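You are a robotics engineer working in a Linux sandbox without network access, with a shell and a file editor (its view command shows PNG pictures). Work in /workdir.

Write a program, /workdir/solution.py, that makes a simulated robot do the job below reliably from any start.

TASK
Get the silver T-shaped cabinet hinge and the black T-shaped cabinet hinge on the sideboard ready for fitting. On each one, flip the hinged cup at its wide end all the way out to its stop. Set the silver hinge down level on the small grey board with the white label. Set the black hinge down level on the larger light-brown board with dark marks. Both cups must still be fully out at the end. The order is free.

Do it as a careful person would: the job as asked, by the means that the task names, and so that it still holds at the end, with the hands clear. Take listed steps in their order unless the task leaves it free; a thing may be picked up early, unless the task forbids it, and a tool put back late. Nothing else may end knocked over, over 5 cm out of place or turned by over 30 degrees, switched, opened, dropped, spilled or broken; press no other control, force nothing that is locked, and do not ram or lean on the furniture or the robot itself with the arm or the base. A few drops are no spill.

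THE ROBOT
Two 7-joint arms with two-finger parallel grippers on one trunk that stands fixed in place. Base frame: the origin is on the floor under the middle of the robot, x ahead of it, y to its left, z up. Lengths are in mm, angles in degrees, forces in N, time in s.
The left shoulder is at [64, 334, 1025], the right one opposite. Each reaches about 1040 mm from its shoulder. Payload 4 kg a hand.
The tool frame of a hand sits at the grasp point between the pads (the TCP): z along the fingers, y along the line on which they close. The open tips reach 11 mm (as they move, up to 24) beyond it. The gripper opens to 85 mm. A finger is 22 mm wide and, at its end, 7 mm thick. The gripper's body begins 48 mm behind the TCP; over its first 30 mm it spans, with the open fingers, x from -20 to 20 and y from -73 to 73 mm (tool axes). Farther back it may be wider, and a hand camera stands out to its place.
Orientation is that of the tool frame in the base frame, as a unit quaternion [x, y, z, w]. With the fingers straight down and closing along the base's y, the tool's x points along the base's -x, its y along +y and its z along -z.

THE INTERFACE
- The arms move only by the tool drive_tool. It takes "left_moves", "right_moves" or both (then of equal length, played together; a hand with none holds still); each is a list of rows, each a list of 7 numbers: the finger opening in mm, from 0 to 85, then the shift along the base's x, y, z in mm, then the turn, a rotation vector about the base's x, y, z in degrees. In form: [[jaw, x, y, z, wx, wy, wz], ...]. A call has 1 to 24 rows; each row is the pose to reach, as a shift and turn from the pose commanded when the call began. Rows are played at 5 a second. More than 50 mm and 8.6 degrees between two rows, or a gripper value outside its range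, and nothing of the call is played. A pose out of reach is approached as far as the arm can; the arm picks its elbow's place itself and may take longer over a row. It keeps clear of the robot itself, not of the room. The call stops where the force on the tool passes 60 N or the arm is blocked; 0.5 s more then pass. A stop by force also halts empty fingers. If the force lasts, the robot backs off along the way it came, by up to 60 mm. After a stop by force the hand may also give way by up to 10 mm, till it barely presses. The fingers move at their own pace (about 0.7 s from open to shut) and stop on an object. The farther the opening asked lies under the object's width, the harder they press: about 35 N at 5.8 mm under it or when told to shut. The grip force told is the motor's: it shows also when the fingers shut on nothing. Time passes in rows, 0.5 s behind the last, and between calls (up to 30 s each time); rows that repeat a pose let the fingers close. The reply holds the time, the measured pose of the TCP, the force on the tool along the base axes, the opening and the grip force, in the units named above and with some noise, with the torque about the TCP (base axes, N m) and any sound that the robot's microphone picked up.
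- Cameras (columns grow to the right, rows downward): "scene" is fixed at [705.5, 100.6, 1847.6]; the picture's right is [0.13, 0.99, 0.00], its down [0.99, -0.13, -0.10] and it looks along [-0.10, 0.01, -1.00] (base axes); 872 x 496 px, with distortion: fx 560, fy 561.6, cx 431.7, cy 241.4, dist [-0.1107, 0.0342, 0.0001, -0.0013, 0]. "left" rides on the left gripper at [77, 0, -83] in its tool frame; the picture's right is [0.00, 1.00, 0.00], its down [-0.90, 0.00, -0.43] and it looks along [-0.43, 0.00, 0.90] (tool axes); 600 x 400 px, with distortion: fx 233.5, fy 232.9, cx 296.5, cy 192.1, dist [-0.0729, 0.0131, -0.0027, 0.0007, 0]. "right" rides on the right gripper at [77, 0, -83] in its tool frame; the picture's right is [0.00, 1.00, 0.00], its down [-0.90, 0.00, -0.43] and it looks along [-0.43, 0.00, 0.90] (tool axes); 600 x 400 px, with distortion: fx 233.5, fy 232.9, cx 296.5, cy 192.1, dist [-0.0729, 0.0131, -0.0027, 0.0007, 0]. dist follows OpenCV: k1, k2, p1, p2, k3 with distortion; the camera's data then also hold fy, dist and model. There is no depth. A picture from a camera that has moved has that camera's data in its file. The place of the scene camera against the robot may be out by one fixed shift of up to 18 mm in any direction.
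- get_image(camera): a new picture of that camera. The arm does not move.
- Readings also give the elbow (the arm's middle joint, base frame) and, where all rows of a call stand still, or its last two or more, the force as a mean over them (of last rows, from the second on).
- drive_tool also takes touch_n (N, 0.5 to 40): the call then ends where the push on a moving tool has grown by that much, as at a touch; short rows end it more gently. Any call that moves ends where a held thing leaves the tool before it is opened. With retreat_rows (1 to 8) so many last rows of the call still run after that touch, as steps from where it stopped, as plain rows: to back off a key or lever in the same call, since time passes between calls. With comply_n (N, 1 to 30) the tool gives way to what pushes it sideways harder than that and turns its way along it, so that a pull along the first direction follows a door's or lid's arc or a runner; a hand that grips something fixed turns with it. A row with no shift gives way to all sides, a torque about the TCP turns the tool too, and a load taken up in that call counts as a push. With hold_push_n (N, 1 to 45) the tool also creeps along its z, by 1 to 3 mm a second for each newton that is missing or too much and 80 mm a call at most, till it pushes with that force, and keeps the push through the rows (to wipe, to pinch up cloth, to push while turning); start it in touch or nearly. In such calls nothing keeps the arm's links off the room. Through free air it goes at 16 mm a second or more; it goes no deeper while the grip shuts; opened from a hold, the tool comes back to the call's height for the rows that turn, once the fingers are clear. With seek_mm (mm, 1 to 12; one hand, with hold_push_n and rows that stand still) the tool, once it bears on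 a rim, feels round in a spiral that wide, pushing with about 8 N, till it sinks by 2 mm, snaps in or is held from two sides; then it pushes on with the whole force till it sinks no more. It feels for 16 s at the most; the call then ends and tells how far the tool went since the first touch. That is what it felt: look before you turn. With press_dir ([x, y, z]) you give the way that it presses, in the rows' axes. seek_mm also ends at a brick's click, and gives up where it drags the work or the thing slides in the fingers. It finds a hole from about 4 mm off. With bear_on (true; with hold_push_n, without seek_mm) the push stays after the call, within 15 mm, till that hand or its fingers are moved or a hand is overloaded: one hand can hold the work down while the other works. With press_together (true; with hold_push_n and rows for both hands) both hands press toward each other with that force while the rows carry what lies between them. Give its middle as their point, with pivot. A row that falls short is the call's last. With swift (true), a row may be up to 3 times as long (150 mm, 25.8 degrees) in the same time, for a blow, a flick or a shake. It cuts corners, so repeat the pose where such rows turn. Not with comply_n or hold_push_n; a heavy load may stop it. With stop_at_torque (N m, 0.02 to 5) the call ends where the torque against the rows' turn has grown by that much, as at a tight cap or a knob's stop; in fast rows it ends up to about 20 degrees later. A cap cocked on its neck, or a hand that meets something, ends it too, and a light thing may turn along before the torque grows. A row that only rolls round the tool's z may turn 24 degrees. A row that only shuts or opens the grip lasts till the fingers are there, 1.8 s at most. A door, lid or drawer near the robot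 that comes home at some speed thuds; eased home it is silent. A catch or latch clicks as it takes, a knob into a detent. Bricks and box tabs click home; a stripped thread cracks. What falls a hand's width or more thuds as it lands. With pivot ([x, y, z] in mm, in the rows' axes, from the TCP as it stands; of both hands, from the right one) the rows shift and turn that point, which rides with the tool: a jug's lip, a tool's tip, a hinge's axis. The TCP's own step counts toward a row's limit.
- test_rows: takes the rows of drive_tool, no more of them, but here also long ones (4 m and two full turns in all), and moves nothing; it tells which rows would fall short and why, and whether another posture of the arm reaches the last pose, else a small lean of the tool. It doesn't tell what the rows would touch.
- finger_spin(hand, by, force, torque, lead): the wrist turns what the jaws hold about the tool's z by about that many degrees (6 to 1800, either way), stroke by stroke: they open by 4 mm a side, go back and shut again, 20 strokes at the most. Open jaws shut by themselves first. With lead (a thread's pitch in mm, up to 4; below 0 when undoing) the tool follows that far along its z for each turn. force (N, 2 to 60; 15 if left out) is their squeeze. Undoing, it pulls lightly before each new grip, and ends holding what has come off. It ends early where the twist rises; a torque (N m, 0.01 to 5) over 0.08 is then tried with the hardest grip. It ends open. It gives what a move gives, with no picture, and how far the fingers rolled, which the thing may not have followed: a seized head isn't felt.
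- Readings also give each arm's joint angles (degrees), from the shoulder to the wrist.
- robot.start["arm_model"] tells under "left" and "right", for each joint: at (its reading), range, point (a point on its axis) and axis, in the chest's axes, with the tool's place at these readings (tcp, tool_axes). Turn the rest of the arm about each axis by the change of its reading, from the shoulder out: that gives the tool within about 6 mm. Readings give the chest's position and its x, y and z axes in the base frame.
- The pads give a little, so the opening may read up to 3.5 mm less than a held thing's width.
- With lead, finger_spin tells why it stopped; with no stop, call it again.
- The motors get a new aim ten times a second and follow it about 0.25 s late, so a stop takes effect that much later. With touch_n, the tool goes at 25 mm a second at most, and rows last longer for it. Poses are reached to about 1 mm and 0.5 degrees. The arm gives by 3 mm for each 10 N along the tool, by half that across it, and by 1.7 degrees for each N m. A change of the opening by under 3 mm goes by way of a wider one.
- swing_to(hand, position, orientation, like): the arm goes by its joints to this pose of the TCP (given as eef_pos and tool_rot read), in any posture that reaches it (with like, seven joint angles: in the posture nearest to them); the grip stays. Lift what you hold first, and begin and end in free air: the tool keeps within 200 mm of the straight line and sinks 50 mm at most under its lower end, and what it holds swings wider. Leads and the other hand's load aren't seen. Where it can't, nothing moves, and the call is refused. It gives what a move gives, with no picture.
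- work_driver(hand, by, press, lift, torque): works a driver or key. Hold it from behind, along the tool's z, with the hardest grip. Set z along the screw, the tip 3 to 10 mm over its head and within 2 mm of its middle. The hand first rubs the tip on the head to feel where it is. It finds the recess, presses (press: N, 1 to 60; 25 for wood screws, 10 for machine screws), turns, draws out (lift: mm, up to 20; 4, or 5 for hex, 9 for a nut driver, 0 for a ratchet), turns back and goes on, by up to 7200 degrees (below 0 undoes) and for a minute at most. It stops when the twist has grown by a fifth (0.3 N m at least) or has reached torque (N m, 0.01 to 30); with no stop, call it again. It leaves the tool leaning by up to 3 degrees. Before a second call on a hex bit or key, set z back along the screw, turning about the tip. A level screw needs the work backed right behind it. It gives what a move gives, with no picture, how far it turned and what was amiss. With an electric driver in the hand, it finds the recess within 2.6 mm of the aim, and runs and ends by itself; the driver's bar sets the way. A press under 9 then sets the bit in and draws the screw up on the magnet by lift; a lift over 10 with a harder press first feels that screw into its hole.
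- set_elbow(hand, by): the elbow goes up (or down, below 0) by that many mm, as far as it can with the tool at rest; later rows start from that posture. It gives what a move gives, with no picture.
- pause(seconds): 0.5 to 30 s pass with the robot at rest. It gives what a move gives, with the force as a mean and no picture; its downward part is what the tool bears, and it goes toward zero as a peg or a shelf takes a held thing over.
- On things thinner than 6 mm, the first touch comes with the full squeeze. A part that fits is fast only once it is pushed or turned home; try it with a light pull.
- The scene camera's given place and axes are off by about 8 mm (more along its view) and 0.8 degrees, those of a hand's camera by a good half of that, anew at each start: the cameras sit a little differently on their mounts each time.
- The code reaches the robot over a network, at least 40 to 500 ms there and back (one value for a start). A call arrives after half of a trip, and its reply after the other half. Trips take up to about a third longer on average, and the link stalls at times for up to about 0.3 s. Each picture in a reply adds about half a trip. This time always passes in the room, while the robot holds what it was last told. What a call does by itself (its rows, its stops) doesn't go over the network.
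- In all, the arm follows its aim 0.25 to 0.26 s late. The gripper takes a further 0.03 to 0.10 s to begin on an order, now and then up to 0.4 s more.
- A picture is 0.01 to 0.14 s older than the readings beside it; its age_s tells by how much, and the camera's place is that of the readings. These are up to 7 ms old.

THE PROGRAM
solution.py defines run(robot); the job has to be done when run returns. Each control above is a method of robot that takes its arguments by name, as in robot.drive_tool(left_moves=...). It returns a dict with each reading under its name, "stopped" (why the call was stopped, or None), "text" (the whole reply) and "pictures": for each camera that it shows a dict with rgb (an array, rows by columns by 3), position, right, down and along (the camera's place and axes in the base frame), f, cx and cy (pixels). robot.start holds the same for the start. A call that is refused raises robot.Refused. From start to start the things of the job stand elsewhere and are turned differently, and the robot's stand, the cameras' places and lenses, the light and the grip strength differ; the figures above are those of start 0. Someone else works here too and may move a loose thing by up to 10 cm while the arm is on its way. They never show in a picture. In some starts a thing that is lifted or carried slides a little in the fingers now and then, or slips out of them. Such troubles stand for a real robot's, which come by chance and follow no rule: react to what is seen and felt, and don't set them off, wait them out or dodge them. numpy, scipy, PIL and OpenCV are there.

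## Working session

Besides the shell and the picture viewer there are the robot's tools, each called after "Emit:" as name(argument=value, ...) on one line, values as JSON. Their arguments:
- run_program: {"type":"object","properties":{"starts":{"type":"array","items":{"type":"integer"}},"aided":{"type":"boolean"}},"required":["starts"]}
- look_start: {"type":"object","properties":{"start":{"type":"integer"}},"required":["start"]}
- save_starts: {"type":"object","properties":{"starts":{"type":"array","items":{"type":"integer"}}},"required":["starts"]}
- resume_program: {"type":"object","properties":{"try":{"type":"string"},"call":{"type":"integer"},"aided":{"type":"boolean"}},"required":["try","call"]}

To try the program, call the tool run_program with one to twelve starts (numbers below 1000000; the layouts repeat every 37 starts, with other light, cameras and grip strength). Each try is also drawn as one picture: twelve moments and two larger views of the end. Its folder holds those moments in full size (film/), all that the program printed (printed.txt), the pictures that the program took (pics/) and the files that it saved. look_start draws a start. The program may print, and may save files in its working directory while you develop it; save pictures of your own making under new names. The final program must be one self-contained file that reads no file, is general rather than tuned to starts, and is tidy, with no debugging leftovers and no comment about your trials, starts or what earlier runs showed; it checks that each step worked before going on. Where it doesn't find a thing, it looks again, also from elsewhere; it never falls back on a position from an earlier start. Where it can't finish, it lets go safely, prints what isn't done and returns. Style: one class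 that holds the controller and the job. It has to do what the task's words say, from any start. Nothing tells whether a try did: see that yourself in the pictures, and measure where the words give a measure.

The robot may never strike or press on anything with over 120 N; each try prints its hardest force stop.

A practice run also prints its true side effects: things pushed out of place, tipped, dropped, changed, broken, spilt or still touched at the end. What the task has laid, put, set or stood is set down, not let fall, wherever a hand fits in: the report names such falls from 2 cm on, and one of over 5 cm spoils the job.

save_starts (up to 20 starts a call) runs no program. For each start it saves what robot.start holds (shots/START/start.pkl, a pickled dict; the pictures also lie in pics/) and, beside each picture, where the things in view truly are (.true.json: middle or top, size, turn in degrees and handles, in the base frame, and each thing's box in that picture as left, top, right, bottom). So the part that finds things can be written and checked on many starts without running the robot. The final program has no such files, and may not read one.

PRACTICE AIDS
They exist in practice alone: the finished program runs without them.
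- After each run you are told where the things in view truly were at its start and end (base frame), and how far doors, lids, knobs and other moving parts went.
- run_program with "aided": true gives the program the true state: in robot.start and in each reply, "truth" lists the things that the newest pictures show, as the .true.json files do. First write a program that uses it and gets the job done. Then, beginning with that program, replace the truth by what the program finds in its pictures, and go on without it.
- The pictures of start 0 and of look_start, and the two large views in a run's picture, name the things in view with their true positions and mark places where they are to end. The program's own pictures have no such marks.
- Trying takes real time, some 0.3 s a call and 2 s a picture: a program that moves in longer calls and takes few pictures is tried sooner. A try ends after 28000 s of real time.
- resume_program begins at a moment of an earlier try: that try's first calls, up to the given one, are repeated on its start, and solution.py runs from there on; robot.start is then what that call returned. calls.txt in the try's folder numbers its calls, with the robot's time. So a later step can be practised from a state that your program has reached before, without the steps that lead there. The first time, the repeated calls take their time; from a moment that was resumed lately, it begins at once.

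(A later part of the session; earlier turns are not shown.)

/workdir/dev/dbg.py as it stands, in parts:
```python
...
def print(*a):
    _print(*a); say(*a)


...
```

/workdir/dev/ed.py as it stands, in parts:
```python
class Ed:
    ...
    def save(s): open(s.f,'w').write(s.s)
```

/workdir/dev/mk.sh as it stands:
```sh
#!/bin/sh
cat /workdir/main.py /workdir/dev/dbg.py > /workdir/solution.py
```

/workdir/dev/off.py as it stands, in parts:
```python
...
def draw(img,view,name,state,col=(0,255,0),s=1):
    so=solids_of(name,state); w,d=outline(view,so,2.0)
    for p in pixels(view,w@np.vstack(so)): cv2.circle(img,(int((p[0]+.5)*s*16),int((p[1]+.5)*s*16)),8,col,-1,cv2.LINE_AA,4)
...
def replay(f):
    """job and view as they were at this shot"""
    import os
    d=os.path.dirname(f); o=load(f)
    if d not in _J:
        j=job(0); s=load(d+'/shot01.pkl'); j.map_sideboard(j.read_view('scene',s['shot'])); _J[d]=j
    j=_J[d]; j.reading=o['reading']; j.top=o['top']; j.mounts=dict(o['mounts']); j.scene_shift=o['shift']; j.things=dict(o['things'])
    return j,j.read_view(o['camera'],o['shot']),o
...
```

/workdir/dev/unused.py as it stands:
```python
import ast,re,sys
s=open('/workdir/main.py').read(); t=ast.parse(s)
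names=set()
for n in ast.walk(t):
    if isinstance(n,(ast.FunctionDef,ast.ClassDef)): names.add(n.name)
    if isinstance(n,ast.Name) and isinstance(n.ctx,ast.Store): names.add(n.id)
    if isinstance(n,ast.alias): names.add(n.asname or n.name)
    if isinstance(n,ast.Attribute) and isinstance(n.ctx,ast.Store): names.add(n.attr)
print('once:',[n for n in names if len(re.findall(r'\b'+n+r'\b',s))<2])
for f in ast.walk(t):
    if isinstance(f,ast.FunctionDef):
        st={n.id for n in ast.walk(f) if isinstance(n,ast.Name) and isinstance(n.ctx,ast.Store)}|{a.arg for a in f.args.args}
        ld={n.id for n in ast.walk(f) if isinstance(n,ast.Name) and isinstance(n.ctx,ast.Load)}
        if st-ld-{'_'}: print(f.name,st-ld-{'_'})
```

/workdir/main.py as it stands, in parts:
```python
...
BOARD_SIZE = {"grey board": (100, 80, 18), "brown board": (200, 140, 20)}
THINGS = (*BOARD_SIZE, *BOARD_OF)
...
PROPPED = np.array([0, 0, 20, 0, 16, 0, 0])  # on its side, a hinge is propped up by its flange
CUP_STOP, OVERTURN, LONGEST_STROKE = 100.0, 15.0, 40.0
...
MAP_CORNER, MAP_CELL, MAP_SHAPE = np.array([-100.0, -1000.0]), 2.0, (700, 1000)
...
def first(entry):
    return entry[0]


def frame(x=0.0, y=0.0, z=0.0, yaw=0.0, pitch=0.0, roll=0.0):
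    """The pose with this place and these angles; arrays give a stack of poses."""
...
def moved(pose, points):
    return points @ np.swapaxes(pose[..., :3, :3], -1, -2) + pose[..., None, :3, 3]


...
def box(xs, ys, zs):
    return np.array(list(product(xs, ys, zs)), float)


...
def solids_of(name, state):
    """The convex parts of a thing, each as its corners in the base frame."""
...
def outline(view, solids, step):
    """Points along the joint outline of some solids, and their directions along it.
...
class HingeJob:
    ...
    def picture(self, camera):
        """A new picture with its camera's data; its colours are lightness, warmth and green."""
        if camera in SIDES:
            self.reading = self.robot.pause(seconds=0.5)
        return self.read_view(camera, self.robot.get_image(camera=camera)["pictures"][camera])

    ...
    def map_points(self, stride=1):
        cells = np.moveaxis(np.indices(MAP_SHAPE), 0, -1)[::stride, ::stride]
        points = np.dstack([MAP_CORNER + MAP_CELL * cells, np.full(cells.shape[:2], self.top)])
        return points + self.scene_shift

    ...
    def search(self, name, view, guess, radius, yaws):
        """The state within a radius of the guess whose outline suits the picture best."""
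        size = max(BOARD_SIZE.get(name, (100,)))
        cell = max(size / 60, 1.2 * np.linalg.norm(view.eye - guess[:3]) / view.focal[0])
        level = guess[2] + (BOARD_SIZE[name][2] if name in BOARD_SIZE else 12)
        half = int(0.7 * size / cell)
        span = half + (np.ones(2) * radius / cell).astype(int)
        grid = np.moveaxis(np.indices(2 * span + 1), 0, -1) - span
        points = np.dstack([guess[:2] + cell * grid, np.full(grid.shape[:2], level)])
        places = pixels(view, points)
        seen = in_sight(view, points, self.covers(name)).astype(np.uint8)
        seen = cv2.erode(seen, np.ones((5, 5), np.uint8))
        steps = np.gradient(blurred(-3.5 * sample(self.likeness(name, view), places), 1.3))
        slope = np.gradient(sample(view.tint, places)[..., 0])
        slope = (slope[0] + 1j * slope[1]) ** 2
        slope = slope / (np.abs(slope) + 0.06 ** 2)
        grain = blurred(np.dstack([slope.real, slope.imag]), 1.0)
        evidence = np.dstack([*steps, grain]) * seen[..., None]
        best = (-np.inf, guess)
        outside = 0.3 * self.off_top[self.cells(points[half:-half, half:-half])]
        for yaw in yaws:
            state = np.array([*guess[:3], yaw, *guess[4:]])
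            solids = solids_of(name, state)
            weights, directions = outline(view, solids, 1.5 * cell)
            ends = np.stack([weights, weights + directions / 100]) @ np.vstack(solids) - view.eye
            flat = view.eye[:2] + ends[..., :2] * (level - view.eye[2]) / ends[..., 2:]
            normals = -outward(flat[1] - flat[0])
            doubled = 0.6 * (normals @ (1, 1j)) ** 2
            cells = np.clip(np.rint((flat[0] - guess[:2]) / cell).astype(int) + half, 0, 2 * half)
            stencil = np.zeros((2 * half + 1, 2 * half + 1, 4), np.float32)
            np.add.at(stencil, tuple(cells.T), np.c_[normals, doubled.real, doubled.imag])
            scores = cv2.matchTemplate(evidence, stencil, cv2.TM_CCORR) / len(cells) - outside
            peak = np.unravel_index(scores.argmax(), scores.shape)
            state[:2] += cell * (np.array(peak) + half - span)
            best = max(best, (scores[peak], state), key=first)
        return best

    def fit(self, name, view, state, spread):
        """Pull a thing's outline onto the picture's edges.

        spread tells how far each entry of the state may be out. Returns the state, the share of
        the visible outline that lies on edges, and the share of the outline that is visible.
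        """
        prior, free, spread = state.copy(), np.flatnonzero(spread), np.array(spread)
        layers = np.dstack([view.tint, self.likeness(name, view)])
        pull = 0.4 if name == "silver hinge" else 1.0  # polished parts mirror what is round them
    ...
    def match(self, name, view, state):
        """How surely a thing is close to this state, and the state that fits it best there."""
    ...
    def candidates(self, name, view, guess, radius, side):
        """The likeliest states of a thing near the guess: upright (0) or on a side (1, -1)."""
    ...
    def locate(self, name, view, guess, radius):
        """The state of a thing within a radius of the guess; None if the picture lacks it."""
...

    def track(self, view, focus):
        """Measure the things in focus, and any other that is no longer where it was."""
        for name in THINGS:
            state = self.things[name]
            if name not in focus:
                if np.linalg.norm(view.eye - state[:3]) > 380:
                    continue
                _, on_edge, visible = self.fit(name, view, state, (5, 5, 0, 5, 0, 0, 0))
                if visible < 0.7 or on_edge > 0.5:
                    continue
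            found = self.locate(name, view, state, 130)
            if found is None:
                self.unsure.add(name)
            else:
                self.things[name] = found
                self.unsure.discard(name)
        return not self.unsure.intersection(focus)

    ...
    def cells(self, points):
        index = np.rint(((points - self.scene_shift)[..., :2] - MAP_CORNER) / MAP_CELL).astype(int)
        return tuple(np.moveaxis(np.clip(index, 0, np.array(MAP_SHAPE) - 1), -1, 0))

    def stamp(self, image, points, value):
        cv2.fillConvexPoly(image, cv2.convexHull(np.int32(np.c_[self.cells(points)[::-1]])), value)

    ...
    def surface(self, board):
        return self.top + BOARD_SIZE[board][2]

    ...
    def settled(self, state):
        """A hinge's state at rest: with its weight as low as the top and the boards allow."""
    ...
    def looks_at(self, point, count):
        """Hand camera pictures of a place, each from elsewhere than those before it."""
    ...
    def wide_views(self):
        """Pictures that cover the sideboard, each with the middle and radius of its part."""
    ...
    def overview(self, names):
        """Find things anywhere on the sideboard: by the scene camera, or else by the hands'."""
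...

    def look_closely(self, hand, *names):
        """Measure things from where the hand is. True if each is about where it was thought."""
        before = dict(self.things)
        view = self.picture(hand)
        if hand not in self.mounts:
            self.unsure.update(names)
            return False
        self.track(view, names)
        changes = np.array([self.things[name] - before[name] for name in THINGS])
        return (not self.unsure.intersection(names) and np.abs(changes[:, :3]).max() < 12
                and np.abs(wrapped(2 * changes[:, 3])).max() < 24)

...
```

```bash
cd /workdir; cat dev/off.py; cat dev/show.py; head -12 runs/010_start12/log.txt | cut -c1-200; OMP_NUM_THREADS=1 python3 -m dev.show /tmp/a.png 010_start12:1:b
```

```text
import sys,pickle,json,time; sys.path.insert(0,'.')
import main
from main import *
np.set_printoptions(precision=2,suppress=True,linewidth=200)
class R:
    class Refused(Exception): pass
def job(i):
    r=R(); r.start=pickle.load(open(f'shots/{i}/start.pkl','rb')); return HingeJob(r)
def states(things):
    out={}
    hs=[t for t in things if t['name']=='cup hinge']
    cups=[t for t in things if t['name']=='cup hinge cup']
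    for t in things:
        c=t['centre']
        if t['name']=='board coupon': out['grey board']=np.array([c[0],c[1],c[2]-9,t['yaw'],0,0,0.])
        if t['name']=='rough beech front': out['brown board']=np.array([c[0],c[1],c[2]-10,t['yaw'],0,0,0.])
    for n,t,cu in zip(('silver hinge','black hinge'),hs,cups):
        c=np.array(t['centre']); a=np.radians(t['yaw'])
        out[n]=np.array([c[0]-13*np.cos(a),c[1]-13*np.sin(a),c[2]-7,t['yaw'],0,0,cu['now']])
    return out
def truth(i): return states(json.load(open(f'shots/{i}/pics/000_scene.true.json'))['things'])
def draw(img,view,name,state,col=(0,255,0),s=1):
    so=solids_of(name,state); w,d=outline(view,so,2.0)
    for p in pixels(view,w@np.vstack(so)): cv2.circle(img,(int((p[0]+.5)*s*16),int((p[1]+.5)*s*16)),8,col,-1,cv2.LINE_AA,4)
def load(f):
    o=pickle.load(open(f,'rb')); o['shot']['rgb']=cv2.imdecode(o['shot']['rgb'],1); return o
def grid(ims,c):
    while len(ims)%c: ims.append(ims[0]*0)
    return np.vstack([np.hstack(ims[k:k+c]) for k in range(0,len(ims),c)])
_J={}
def replay(f):
    """job and view as they were at this shot"""
    import os
    d=os.path.dirname(f); o=load(f)
    if d not in _J:
        j=job(0); s=load(d+'/shot01.pkl'); j.map_sideboard(j.read_view('scene',s['shot'])); _J[d]=j
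    j=_J[d]; j.reading=o['reading']; j.top=o['top']; j.mounts=dict(o['mounts']); j.scene_shift=o['shift']; j.things=dict(o['things'])
    return j,j.read_view(o['camera'],o['shot']),o
def crop(o,v,p,half=100,S=3,img=None):
    img=o['shot']['rgb'][...,::-1] if img is None else img
    c=pixels(v,np.array([p]))[0].astype(int)
    im=cv2.copyMakeBorder(img,400,400,400,400,0)[c[1]+400-half:c[1]+400+half,c[0]+400-half:c[0]+400+half]
    return cv2.resize(im,None,fx=S,fy=S,interpolation=cv2.INTER_CUBIC)
from dev.off import *
import sys
# usage: out.png  run:shot:name ...   crop, overlay of the fit from the true guess, likeness
ims=[]
for a in sys.argv[2:]:
    r,k,n=a.split(':'); n={'s':'silver hinge','b':'black hinge','g':'grey board','w':'brown board'}[n]
    j,v,o=replay(f'runs/{r}/shot{int(k):02d}.pkl'); t=o['truth'].get(n,o['things'].get(n))
    for m in o['truth']:
        if m!=n: j.things[m]=o['truth'][m]
    S=3; img=cv2.resize(o['shot']['rgb'][...,::-1],None,fx=S,fy=S,interpolation=cv2.INTER_CUBIC); raw=img.copy()
    r=j.locate(n,v,o['things'].get(n,t),130)
    draw(img,v,n,t,(0,255,0),S)
    if r is not None: draw(img,v,n,r,(0,0,255),S)
    like=cv2.resize(cv2.cvtColor(np.uint8(255*j.likeness(n,v)),cv2.COLOR_GRAY2BGR),None,fx=S,fy=S)
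    c=(pixels(v,t[None,:3]+(0,0,15))[0]*S).astype(int); h=230
    ims+=[cv2.copyMakeBorder(x,900,900,900,900,0)[c[1]+900-h:c[1]+900+h,c[0]+900-h:c[0]+900+h] for x in (raw,img,like)]
cv2.imwrite(sys.argv[1],grid(ims,3))
[  17.1 #3]   shot1 grey board: [708.6 -71.3 920.  121.8   0. ] 0.28 v1.0 wide 1.00 v1.0  err [-14.4  -0.9   0. ] -0.2 cup 0
[  17.1 #3]   shot1 brown board: [ 879.1 -101.2  920.   107.2    0. ] 0.29 v1.0 wide 1.00 v1.0  err [-13.   -5.1   0. ] -0.8 cup 0
[  17.1 #3]   shot1 silver hinge: [550.5  81.3 920.  -58.2   0. ] 0.00 v1.0 wide 1.00 v1.0  err [-15.3   0.6   0. ] -0.2 cup 0
[  17.1 #3]   shot1 black hinge: [457.1   7.3 920.  -50.8   0. ] 0.00 v1.0 wide 0.91 v1.0  err [-15.9   2.9   0. ] 0.2 cup 0
[  43.8 #7]   shot2 grey board: [716.2 -83.3 920.  122.1   0. ] 0.49 v1.0 wide 1.00 v1.0  err [-0.1 -0.8  0. ] 0.1 cup 0
[  49.8 #11]   shot3 brown board: [ 886.3 -112.4  920.4  107.7    0. ] 0.57 v1.0 wide 1.00 v1.0  err [-0.1 -1.8  0.4] -0.3 cup 0
[  54.9 #15]   shot4 silver hinge: [557.5  67.6 919.4 -57.4   0. ] 0.58 v1.0 wide 1.00 v1.0  err [ 0.1 -0.7 -0.6] 0.6 cup 0
[  64.5 #19]   shot5 black hinge: [464.3  -7.9 919.4 -51.    0. ] 0.71 v1.0 wide 0.97 v1.0  err [ 0.4 -1.  -0.6] 0.0 cup 0
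[  64.5 #19] top 919.4 shift [  7.4 -12.9   0. ] {'right': array([ 2.5, -0.7, -2.3, -0. , -0.7,  0.4])}
[  64.5 #19] FLIP silver hinge left -20 1 [ 48.2  29.2  32.6  62.9 -15.2  91.9  37.8]
[  84.3 #25]   shot6 silver hinge: [558.   69.3 919.4 -57.3   0. ] 0.92 v1.0   err [-1.1  0.6 -0.6] 0.7 cup 0
[ 114.8 #42]   shot7 silver hinge: [560.4  65.4 919.4 -57.8 100. ] 0.98 v1.0   err [-1.5  0.1 -0.6] 0.2 cup 0
```

View /tmp/a.png

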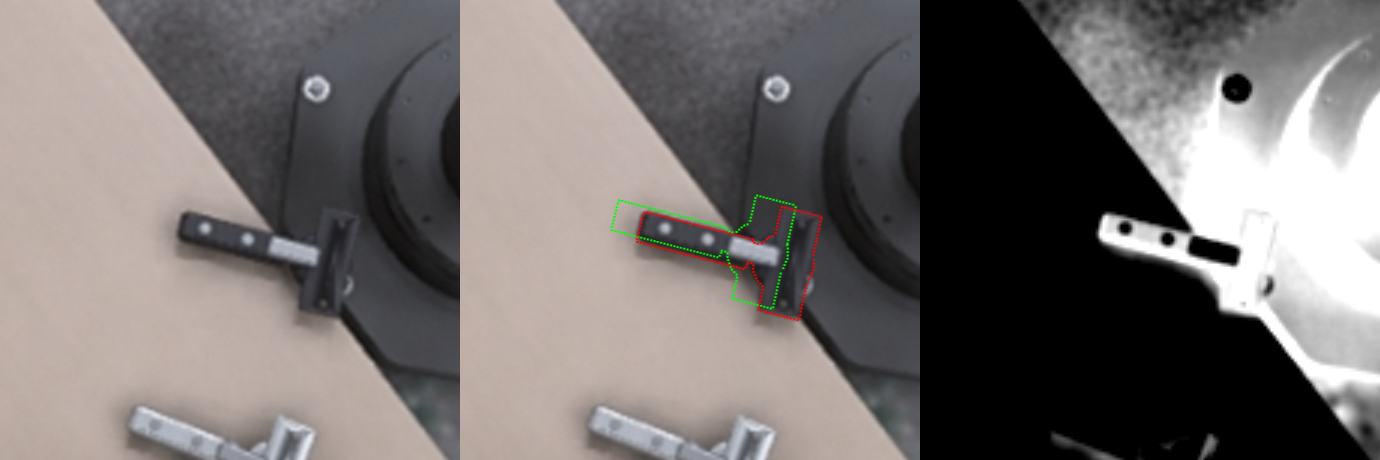

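```bash
cd /workdir; cat > dev/t30.py <<'E'
from dev.off import *
f='runs/010_start12/shot01.pkl'
j,v,o=replay(f); j.things={}; top=j.map_points()[j.inland>0]; lo,hi=top.min(0),top.max(0)
for n in THINGS[:3]:
    j.things[n]=j.locate(n,v,np.array([*(lo+hi)/2,0,0,0,0]),(hi-lo)[:2]/2+30)
n='black hinge'; t=o['truth'][n]
print('truth',t)
g=np.array([*(lo+hi)/2,0,0,0,0]); rad=(hi-lo)[:2]/2+30
r=j.search(n,v,g,rad,range(0,360,9)); print('wide',r)
print('local',j.search(n,v,t,40,range(0,360,9)))
for c in j.candidates(n,v,g,rad,0): print(c,j.match(n,v,c))
img=o['shot']['rgb'][...,::-1].copy()
S=2; img=cv2.resize(img,None,fx=S,fy=S); draw(img,v,n,r[1],(0,0,255),S); draw(img,v,n,t,(0,255,0),S)
cv2.imwrite('/tmp/a.png',img)
E
OMP_NUM_THREADS=1 python3 -m dev.t30
```

```text
truth [464.82  -6.9  920.   -51.     0.     0.    -0.  ]
wide (np.float64(0.4946381747722626), array([ 612.07, -570.78,  920.  ,  270.  ,    0.  ,    0.  ,    0.  ]))
local (np.float64(0.5142224431037903), array([458.51,   5.72, 920.  , 306.  ,   0.  ,   0.  ,  -0.  ]))
[ 609.65 -570.78  920.    270.      0.      0.      0.  ] (np.float64(0.7247706422018348), array([ 610.74, -571.13,  920.  ,  -89.85,    0.  ,    0.  ,    0.  ]))
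[ 609.65 -563.78  920.    270.      0.      0.      0.  ] (np.float64(0.7339449541284404), array([ 610.79, -571.23,  920.  ,  -89.95,    0.  ,    0.  ,    0.  ]))
[ 609.65 -577.78  920.    270.      0.      0.      0.  ] (np.float64(0.7339449541284404), array([ 610.77, -571.34,  920.  ,  -90.  ,    0.  ,    0.  ,    0.  ]))
[ 609.65 -570.78  920.73  270.      0.91    0.     35.  ] (np.float64(0.6636363636363637), array([ 611.24, -570.53,  920.71,  -91.42,    0.88,    0.  ,   37.  ]))
[ 609.65 -563.78  920.84  270.      0.91    0.     35.  ] (np.float64(0.7314814814814815), array([ 610.97, -570.72,  920.73,  -90.69,    0.91,    0.  ,    0.  ]))
[ 609.65 -577.78  920.62  270.      0.91    0.     35.  ] (np.float64(0.7037037037037037), array([ 611.  , -572.31,  920.  ,  -91.2 ,    0.  ,    0.  ,   63.5 ]))
[ 609.65 -565.93  920.    270.      0.      0.     70.  ] (np.float64(0.6698113207547169), array([ 611.08, -570.36,  920.  ,  -91.38,    0.  ,    0.  ,   61.77]))
[ 609.65 -558.93  920.    270.      0.      0.     70.  ] (np.float64(0.6981132075471698), array([ 611.15, -568.87,  920.  ,  -91.57,    0.  ,    0.  ,   64.48]))
[ 609.65 -572.93  920.    270.      0.      0.     70.  ] (np.float64(0.6857142857142857), array([ 611.  , -572.01,  920.  ,  -90.84,    0.  ,    0.  ,   59.3 ]))
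```

View /tmp/a.png

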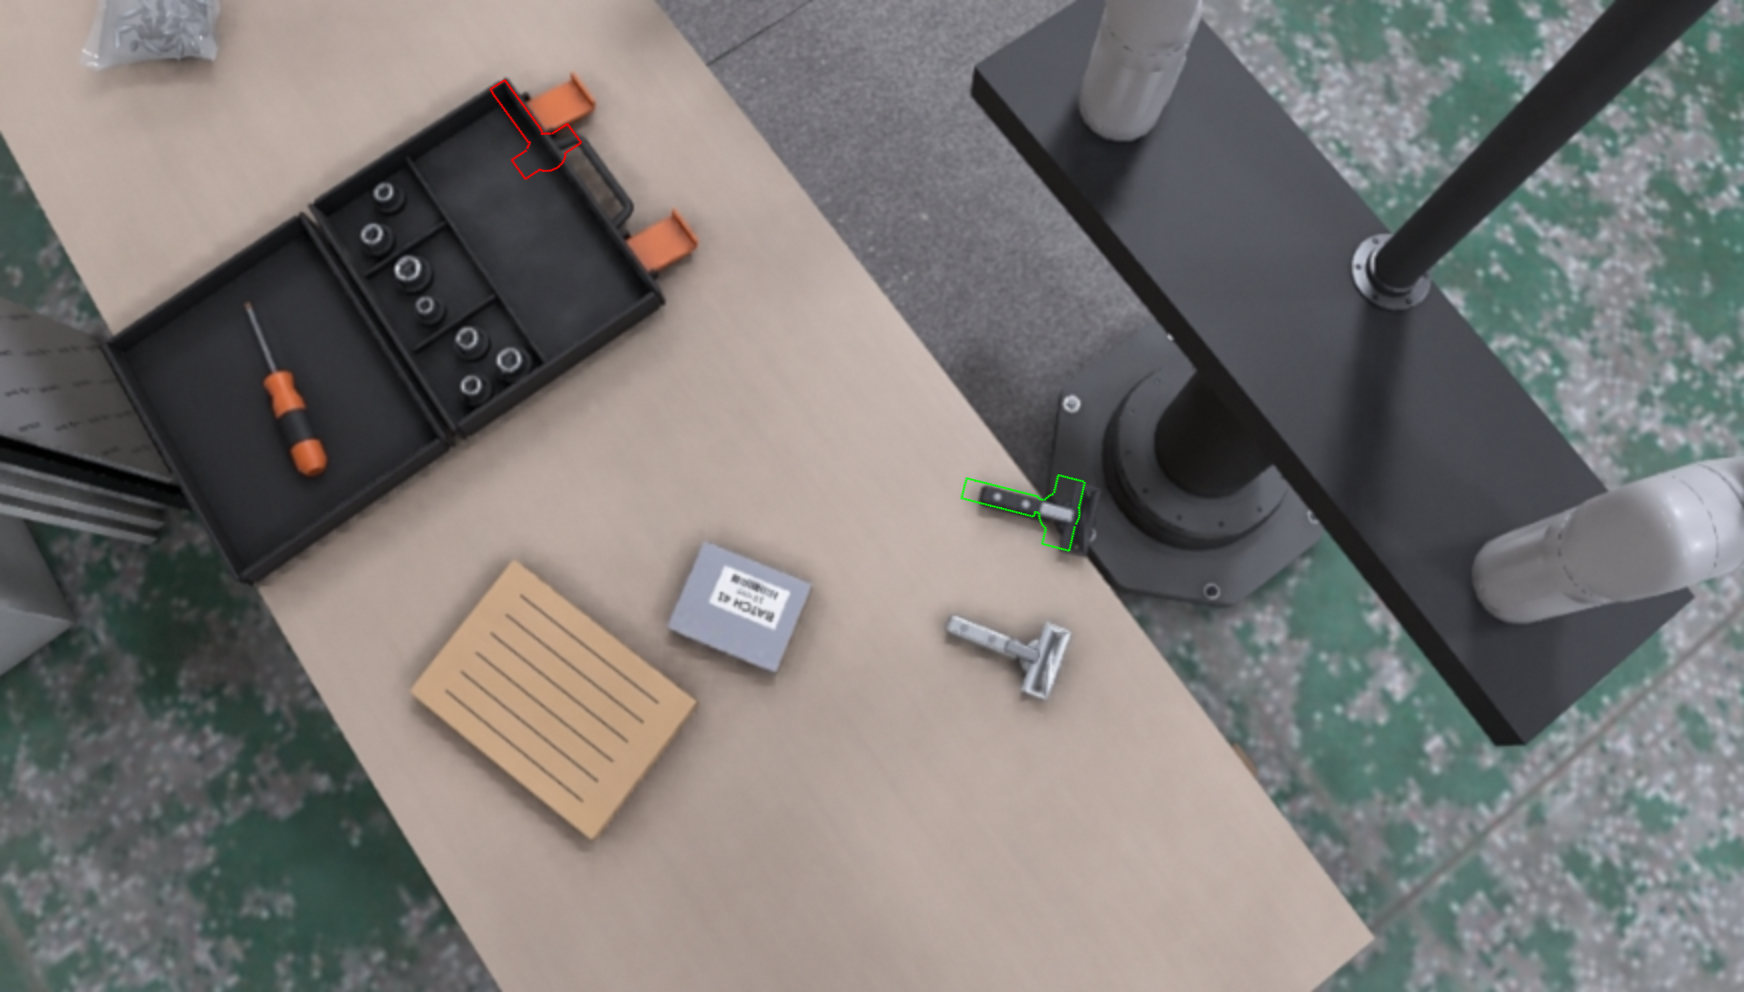

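```bash
cd /workdir; cp main.py dev/main_v4.py; cat dev/ed.py; cat dev/ev.py; grep -n "search(\|candidates(\|overview(" main.py dev/dbg.py dev/ev.py
```

```text
class Ed:
    def __init__(s,f='/workdir/main.py'): s.f=f; s.s=open(f).read()
    def rep(s,a,b,n=1):
        assert a in s.s, a
        s.s=s.s.replace(a,b,n)
    def cut(s,a,b,new):
        i=s.s.index(a); j=s.s.index(b,i) if b else len(s.s)
        s.s=s.s[:i]+new+s.s[j:]
    def save(s): open(s.f,'w').write(s.s)
"""usage: ev out.pkl mode(l/w/n) names globs...   vision harness"""
from dev.off import *
import glob,sys,multiprocessing as mp
cv2.setNumThreads(1)
def cases(f):
    o=load(f); out=[]
    if not o['truth']: return out
    j,v,o=replay(f); rng=np.random.default_rng(abs(hash(f[5:]))%1000 if 0 else sum(map(ord,f)))
    for n,t in o['truth'].items():
        if n in BOARD_SIZE: j.things[n]=t.copy()
    for n in BOARD_OF:
        if n[0] not in NAMES or n not in o['truth']: continue
        t=o['truth'][n].copy()
        if np.isnan(t[6]) or (o['camera']!='scene' and (np.linalg.norm(v.eye-t[:3])>330 or o['camera'] not in j.mounts)): continue
        if o['camera']!='scene' and o['reading'][o['camera']+'_finger_gap']<60 : continue
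        if o['camera']=='scene' and not j.scene_shift.any(): continue
        t[2]+=j.top-920
        for m in BOARD_OF:
            if m in o['truth'] and not np.isnan(o['truth'][m][6]): j.things[m]=o['truth'][m].copy()
        so=solids_of(n,t); w,_=outline(v,so,3.0); vis=in_sight(v,w@np.vstack(so),j.covers(n)).mean()
        if vis<0.9: continue
        rec=dict(f=f[5:-4].replace('/shot',':'),n=n,t=t,vis=vis,sight=turned([0,0,-t[3]])@(v.eye-t[:3]),cam=o['camera'][0])
        def err(r):
            if r is None: return None
            return np.r_[(turned([0,0,-t[3]])@(r-t)[:3])[:2],wrapped(r[3]-t[3]),r[6]-t[6]]
        t0=time.time()
        if 'l' in MODE:
            g=t+np.r_[rng.uniform(-3,3,2),0,rng.uniform(-3,3),0,0,0]; r=j.locate(n,v,g,130); rec['l']=(j.sureness,err(r))
        if 'w' in MODE:
            a=rng.uniform(0,6.3); g=t+np.r_[np.array([np.cos(a),np.sin(a)])*rng.uniform(10,100),0,rng.uniform(-70,70),0,0,0]; r=j.locate(n,v,g,130); rec['w']=(j.sureness,err(r))
        rec['time']=time.time()-t0
        out.append(rec)
    if 'n' in MODE and 's' in NAMES and o['camera']!='scene' and o['camera'] in j.mounts and 'grey board' in o['truth']:
        b=o['truth']['grey board']; s=o['truth'].get('silver hinge')
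        if np.linalg.norm(v.eye-b[:3])<330 and o['reading'][o['camera']+'_finger_gap']>60 and (s is None or np.linalg.norm(s[:2]-b[:2])>200):
            g=b+(0,0,18,rng.integers(18)*20,0,0,100); r=j.locate('silver hinge',v,g,130)
            out.append(dict(f=f[5:-4].replace('/shot',':'),n='none',neg=(j.sureness,r is not None)))
    return out
if __name__=='__main__':
    MODE,NAMES=sys.argv[1:3]
    _l=HingeJob.match
    def match(self,*a,**k):
        r=_l(self,*a,**k); self.sureness=max(self.sureness,r[0]); return r
    _lo=HingeJob.locate
    def locate(self,*a,**k):
        self.sureness=0; return _lo(self,*a,**k)
    HingeJob.match=match; HingeJob.locate=locate
    fs=sorted(sum([glob.glob(a) for a in sys.argv[3:]],[]))
    with mp.Pool(2) as p: R=sum(p.map(cases,fs,chunksize=4),[])
    pickle.dump(R,open('ev.pkl','wb'))
    def cls(r): return r['n'][:3]+(' board' if r['t'][2]>930 else ' table')+(' open' if r['t'][6]>50 else ' shut')
    for c in sorted({cls(r) for r in R if r['n']!='none'}):
        for m in 'lw':
            S=[r for r in R if r['n']!='none' and cls(r)==c and m in r]
            if not S: continue
            su=np.array([r[m][0] for r in S]); ok=[r for r in S if r[m][1] is not None and np.abs(r[m][1][:2]).max()<5 and abs(r[m][1][2])<6 and abs(r[m][1][3])<10]
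            E=np.array([r[m][1] for r in ok]); bad=[r for r in S if not any(r is k for k in ok)]
            print(c,m,'%d/%d'%(len(ok),len(S)),'sure',np.percentile(su,[0,10,50]),'rms',np.sqrt((E**2).mean(0)).round(1),'cupmin %.0f'%E[:,3].min(),'t %.1f'%np.mean([r['time'] for r in S]))
            for r in bad[:6]: print('     ',r['f'],r['cam'],'%.2f'%r[m][0],None if r[m][1] is None else r[m][1].round(),r['sight'].round())
    N=[r for r in R if r['n']=='none']
    if N: print('neg',len(N),'accepted',[r['f'] for r in N if r['neg'][1]],np.sort([r['neg'][0] for r in N])[-8:])
main.py:615:    def search(self, name, view, guess, radius, yaws):
main.py:713:    def candidates(self, name, view, guess, radius, side):
main.py:717:            rough = self.search(name, view, guess, radius, range(0, 180, 9))[1]
main.py:718:            score, state = self.search(name, view, rough, 15, rough[3] + nudges)
main.py:727:            rough = self.search(name, view, start, reach, range(0, 360, 9))[1]
main.py:730:                found.append(self.search(name, view, state, 15, state[3] + nudges))
main.py:742:                           for state in self.candidates(name, view, guess, radius, side)]
main.py:1043:    def overview(self, names):
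main.py:1061:                self.overview([name])
main.py:1069:        self.overview(THINGS)
```

```bash
cd /workdir; cat > /tmp/e2.py <<'E'
import sys; sys.path.insert(0,'/workdir')
from dev.ed import Ed
e=Ed()
e.rep('''        """The state within a radius of the guess whose outline suits the picture best."""
''','''        """Yields scores and states near the guess that suit the picture, apart and best first."""
''')
e.rep('''        best = (-np.inf, guess)
        outside = 0.3 * self.off_top[self.cells(points[half:-half, half:-half])]
''','''        middles = points[half:-half, half:-half]
        scores, turns = np.full((2, *middles.shape[:2]), -9.0)
''')
e.cut('''            scores = cv2.matchTemplate(''','''    def fit(''','''            score = cv2.matchTemplate(evidence, stencil, cv2.TM_CCORR) / len(cells)
            scores, turns = np.maximum(scores, score), np.where(score > scores, yaw, turns)
        scores -= 0.3 * self.off_top[self.cells(middles)]
        while True:
            peak = np.unravel_index(scores.argmax(), scores.shape)
            yield scores[peak], np.array([*middles[peak][:2], guess[2], turns[peak], *guess[4:]])
            scores[np.linalg.norm(middles - middles[peak], axis=2) < size / 2] = -9.0

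''')
e.rep('''            state = np.array([*guess[:3], yaw, *guess[4:]])
            solids = solids_of(name, state)
            weights, directions = outline(view, solids, 1.5 * cell)
''','''            solids = solids_of(name, np.array([*guess[:3], yaw, *guess[4:]]))
            weights, directions = outline(view, solids, 1.5 * cell)
''')
e.cut('''    def candidates(''','''    def track(''','''    def refined(self, name, view, rough):
        return next(self.search(name, view, rough, 15, rough[3] + np.array([-4, 0, 4])))

    def board_candidates(self, board, view, guess, radius):
        """Yields lists of likely states of a board near the guess, best first."""
        for _, rough in self.search(board, view, guess, radius, range(0, 180, 9)):
            score, state = self.refined(board, view, rough)
            yield [state] if score > 0.2 else []

    def hinge_candidates(self, hinge, view, guess, radius, side):
        """The same for a hinge on the top or on a board: upright (0) or on a side (1, -1)."""
        areas, searches = [(*guess[:2], self.top, radius)], []
        for board in self.things.keys() & BOARD_SIZE:
            reach = BOARD_SIZE[board][0] / 2
            if (np.abs(self.things[board] - guess)[:2] < reach + radius).all():
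                areas.append((*self.things[board][:2], self.surface(board), reach))
        for *place, reach in areas:
            start = np.array([*place, 0, 0, 90 * side, guess[6]]) + abs(side) * PROPPED
            searches.append(self.search(hinge, view, start, reach, range(0, 360, 9)))
        for peaks in zip(*searches):
            found = [self.refined(hinge, view, self.settled(np.append(rough[:6], cup)))
                     for _, rough in peaks for cup in (0, 35, 70, CUP_STOP)]
            found.sort(key=first, reverse=True)
            yield [np.append(place, state[3:]) for score, state in found[:3] if score > 0.2
                   for place in moved(frame(*state[:6]), box((0, -7, 7), (0,), (0,)))]

    def locate(self, name, view, guess, radius):
        """The state of a thing within a radius of the guess; None if the picture lacks it."""
        sureness, best = self.match(name, view, guess)
        sureness += 0.1  # things mostly are where they were left
        if name in BOARD_SIZE:
            sources = [self.board_candidates(name, view, guess, radius)]
        else:
            sources = [self.hinge_candidates(name, view, guess, radius, side)
                       for side in ((0, 1, -1) if guess[6] > 30 else (0,))]
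        for number, source in enumerate(sources + 3 * sources[:1]):
            if sureness < (0.88 if number else 0.95):
                matches = [self.match(name, view, state) for state in next(source)]
                sureness, best = max([(sureness, best), *matches], key=first)
        return best if sureness > 0.72 else None

''')
e.cut('''    def overview(''','''    def look_closely(''','''    def sightings(self, name, views):
        """Yields a thing's state from each of the wide views that shows it."""
        cup = self.things[name][6] if name in self.things else 0
        for view, middle, radius in views:
            found = self.locate(name, view, np.array([*middle, 0, 0, 0, cup]), radius)
            if found is not None:
                yield found

    def inspect(self, name):
        """Measure a thing from close by, searching the sideboard if it is gone; gives the view."""
        for self.things[name] in chain([self.things[name]], self.sightings(name, self.wide_views())):
            for view in self.looks_at(self.things[name][:3], 2):
                if self.track(view, [name]):
                    return view
        raise RuntimeError(f"the {name} cannot be found")

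''')
open('/tmp/main_try.py','w').write(e.s)
E
python3 /tmp/e2.py; grep -n "def overview" -A 45 main.py | head -60
```

```text
1043:    def overview(self, names):
1044-        """Find things anywhere on the sideboard: by the scene camera, or else by the hands'."""
1045-        missing = list(names)
1046-        for view, middle, radius in self.wide_views():
1047-            for name in missing[:]:
1048-                cup = self.things[name][6] if name in self.things else 0
1049-                found = self.locate(name, view, np.array([*middle, 0, 0, 0, cup]), radius)
1050-                if found is not None:
1051-                    self.things[name] = found
1052-                    missing.remove(name)
1053-            if not missing:
1054-                return
1055-        raise RuntimeError(f"the {missing[0]} cannot be found")
1056-
1057-    def inspect(self, name):
1058-        """Measure a thing from close by, searching the sideboard if it is gone; gives the view."""
1059-        for lost in (False, True):
1060-            if lost:
1061-                self.overview([name])
1062-            for view in self.looks_at(self.things[name][:3], 2):
1063-                if self.track(view, [name]):
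1064-                    return view
1065-        raise RuntimeError(f"the {name} cannot be made out")
1066-
1067-    def survey(self):
1068-        """Find the things, measure the height of the top and align the map with the hands."""
1069-        self.overview(THINGS)
1070-        known = np.zeros(MAP_SHAPE, np.uint8)
1071-        for name, state in self.things.items():
1072-            self.stamp(known, np.vstack(solids_of(name, state)), 1)
1073-        self.clutter[cv2.dilate(known, self.disc(16)) > 0] = 0
1074-        self.clutter = cv2.morphologyEx(self.clutter, cv2.MORPH_OPEN, self.disc(4))
1075-        rough, levels = dict(self.things), []
1076-        for name in THINGS:
1077-            view = self.inspect(name)
1078-            if name in BOARD_SIZE:
1079-                board, _, _ = self.fit(name, view, self.things[name], (30, 30, 30, 9, 0, 0, 0))
1080-                self.things[name] = board
1081-                levels.append(board[2])
1082-                self.top = np.mean(levels)
1083-                for state in self.things.values():
1084-                    state[2] = self.top
1085-        self.scene_shift[:2] = np.median([self.things[n] - rough[n] for n in THINGS], axis=0)[:2]
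1086-
1087-    def look_closely(self, hand, *names):
1088-        """Measure things from where the hand is. True if each is about where it was thought."""
```

```bash
cd /workdir; python3 - <<'E'
s=open('/tmp/e2.py').read()
i=s.index("e.cut('''    def overview(")
s=s[:i]+'''e.cut("    def overview(","    def look_closely(",\'\'\'    def overviews(self, names):
        """Search the sideboard picture by picture. Yields each time that all things were found."""
        missing = list(names)
        for view, middle, radius in self.wide_views():
            for name in missing[:]:
                cup = self.things[name][6] if name in self.things else 0
                found = self.locate(name, view, np.array([*middle, 0, 0, 0, cup]), radius)
                if found is not None:
                    self.things[name] = found
                    missing.remove(name)
            if not missing:
                yield
                missing = list(names)
        raise RuntimeError(f"the {missing[0]} cannot be found")

    def inspect(self, name):
        """Measure a thing from close by, searching the sideboard if it is gone; gives the view."""
        search = self.overviews([name])
        while True:
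            for view in self.looks_at(self.things[name][:3], 2):
                if self.track(view, [name]):
                    return view
            next(search)

    def survey(self):
        """Find the things, measure the height of the top and align the map with the hands."""
        next(self.overviews(THINGS))
        self.unclutter()
        rough, levels = dict(self.things), []
        for name in THINGS:
            view = self.inspect(name)
            if name in BOARD_SIZE:
                board, _, _ = self.fit(name, view, self.things[name], (30, 30, 30, 9, 0, 0, 0))
                self.things[name] = board
                levels.append(board[2])
                self.top = np.mean(levels)
                for state in self.things.values():
                    state[2] = self.top
        self.scene_shift[:2] = np.median([self.things[n] - rough[n] for n in THINGS], axis=0)[:2]
        self.unclutter()

\'\'\')
e.rep(\'\'\'    @staticmethod
    def disc(radius):\'\'\',\'\'\'    def unclutter(self):
        """Take the things of the job, which are modelled by themselves, off the clutter map."""
        known = np.zeros(MAP_SHAPE, np.uint8)
        for name, state in self.things.items():
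            self.stamp(known, np.vstack(solids_of(name, state)), 1)
        self.clutter[cv2.dilate(known, self.disc(16)) > 0] = 0
        self.clutter = cv2.morphologyEx(self.clutter, cv2.MORPH_OPEN, self.disc(4))

    @staticmethod
    def disc(radius):\'\'\')
e.save()
'''
open('/tmp/e2.py','w').write(s)
E
python3 /tmp/e2.py; awk 'length>100' main.py; python3 dev/unused.py
cat > dev/t14.py <<'E'
from dev.off import *
import glob, multiprocessing as mp
cv2.setNumThreads(1)
def one(f):
    t0=time.time()
    j,v,o=replay(f); j.things={}; top=j.map_points()[j.inland>0]; lo,hi=top.min(0),top.max(0); out=[]
    for n in THINGS:
        r=j.locate(n,v,np.array([*(lo+hi)/2,0,0,0,0]),(hi-lo)[:2]/2+30)
        if r is None: out.append('NONE'); continue
        j.things[n]=r; out.append('%.2f %2.0f'%(j.match(n,v,r)[0],np.linalg.norm((r-o['truth'][n])[:2])))
    print(f[5:16],*out,'t%.0f'%(time.time()-t0),flush=True)
if __name__=='__main__':
    with mp.Pool(2) as p: p.map(one,sorted(sum([glob.glob(a+'/shot01.pkl') for a in sys.argv[1:]],[])),1)
E
OMP_NUM_THREADS=1 OPENBLAS_NUM_THREADS=1 python3 -m dev.t14 'runs/010*' 'runs/011*'
```

```text
once: ['__init__']
010_start10 1.00 12 1.00  7 1.00 13 0.98 14 t20
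010_start11 1.00  7 1.00  7 0.94 18 0.98 14 t22
010_start5/ 1.00 19 1.00 21 1.00 18 0.98 20 t17
010_start12 1.00 14 1.00 14 1.00 15 0.91 16 t24
010_start6/ 1.00 17 1.00 19 0.98 18 0.99 19 t24
010_start7/ 1.00  6 1.00 11 0.99  4 1.00  5 t23
010_start8/ 1.00 11 1.00 12 0.97 14 0.97 10 t29
010_start9/ 1.00  4 1.00  4 1.00  4 0.99  3 t25
011_start13 1.00 27 1.00 28 0.99 26 0.99 26 t20
011_start14 1.00 26 1.00 23 1.00 24 0.98 28 t24
011_start15 1.00  4 1.00  1 0.95  4 0.98  4 t21
011_start16 1.00 19 1.00 15 0.99 17 0.99 18 t19
011_start17 1.00  5 1.00  9 0.99 10 0.98  4 t23
011_start18 1.00  9 1.00 14 1.00 17 0.98 13 t23
```

```bash
cd /workdir; sh dev/mk.sh; grep -n "^CRUTCH\|^DROPS\|^SIDE =" solution.py; python3 -c "import ast;ast.parse(open('solution.py').read())"
```

```text
1320:CRUTCH = False
1321:DROPS = 0
1322:SIDE = False
```

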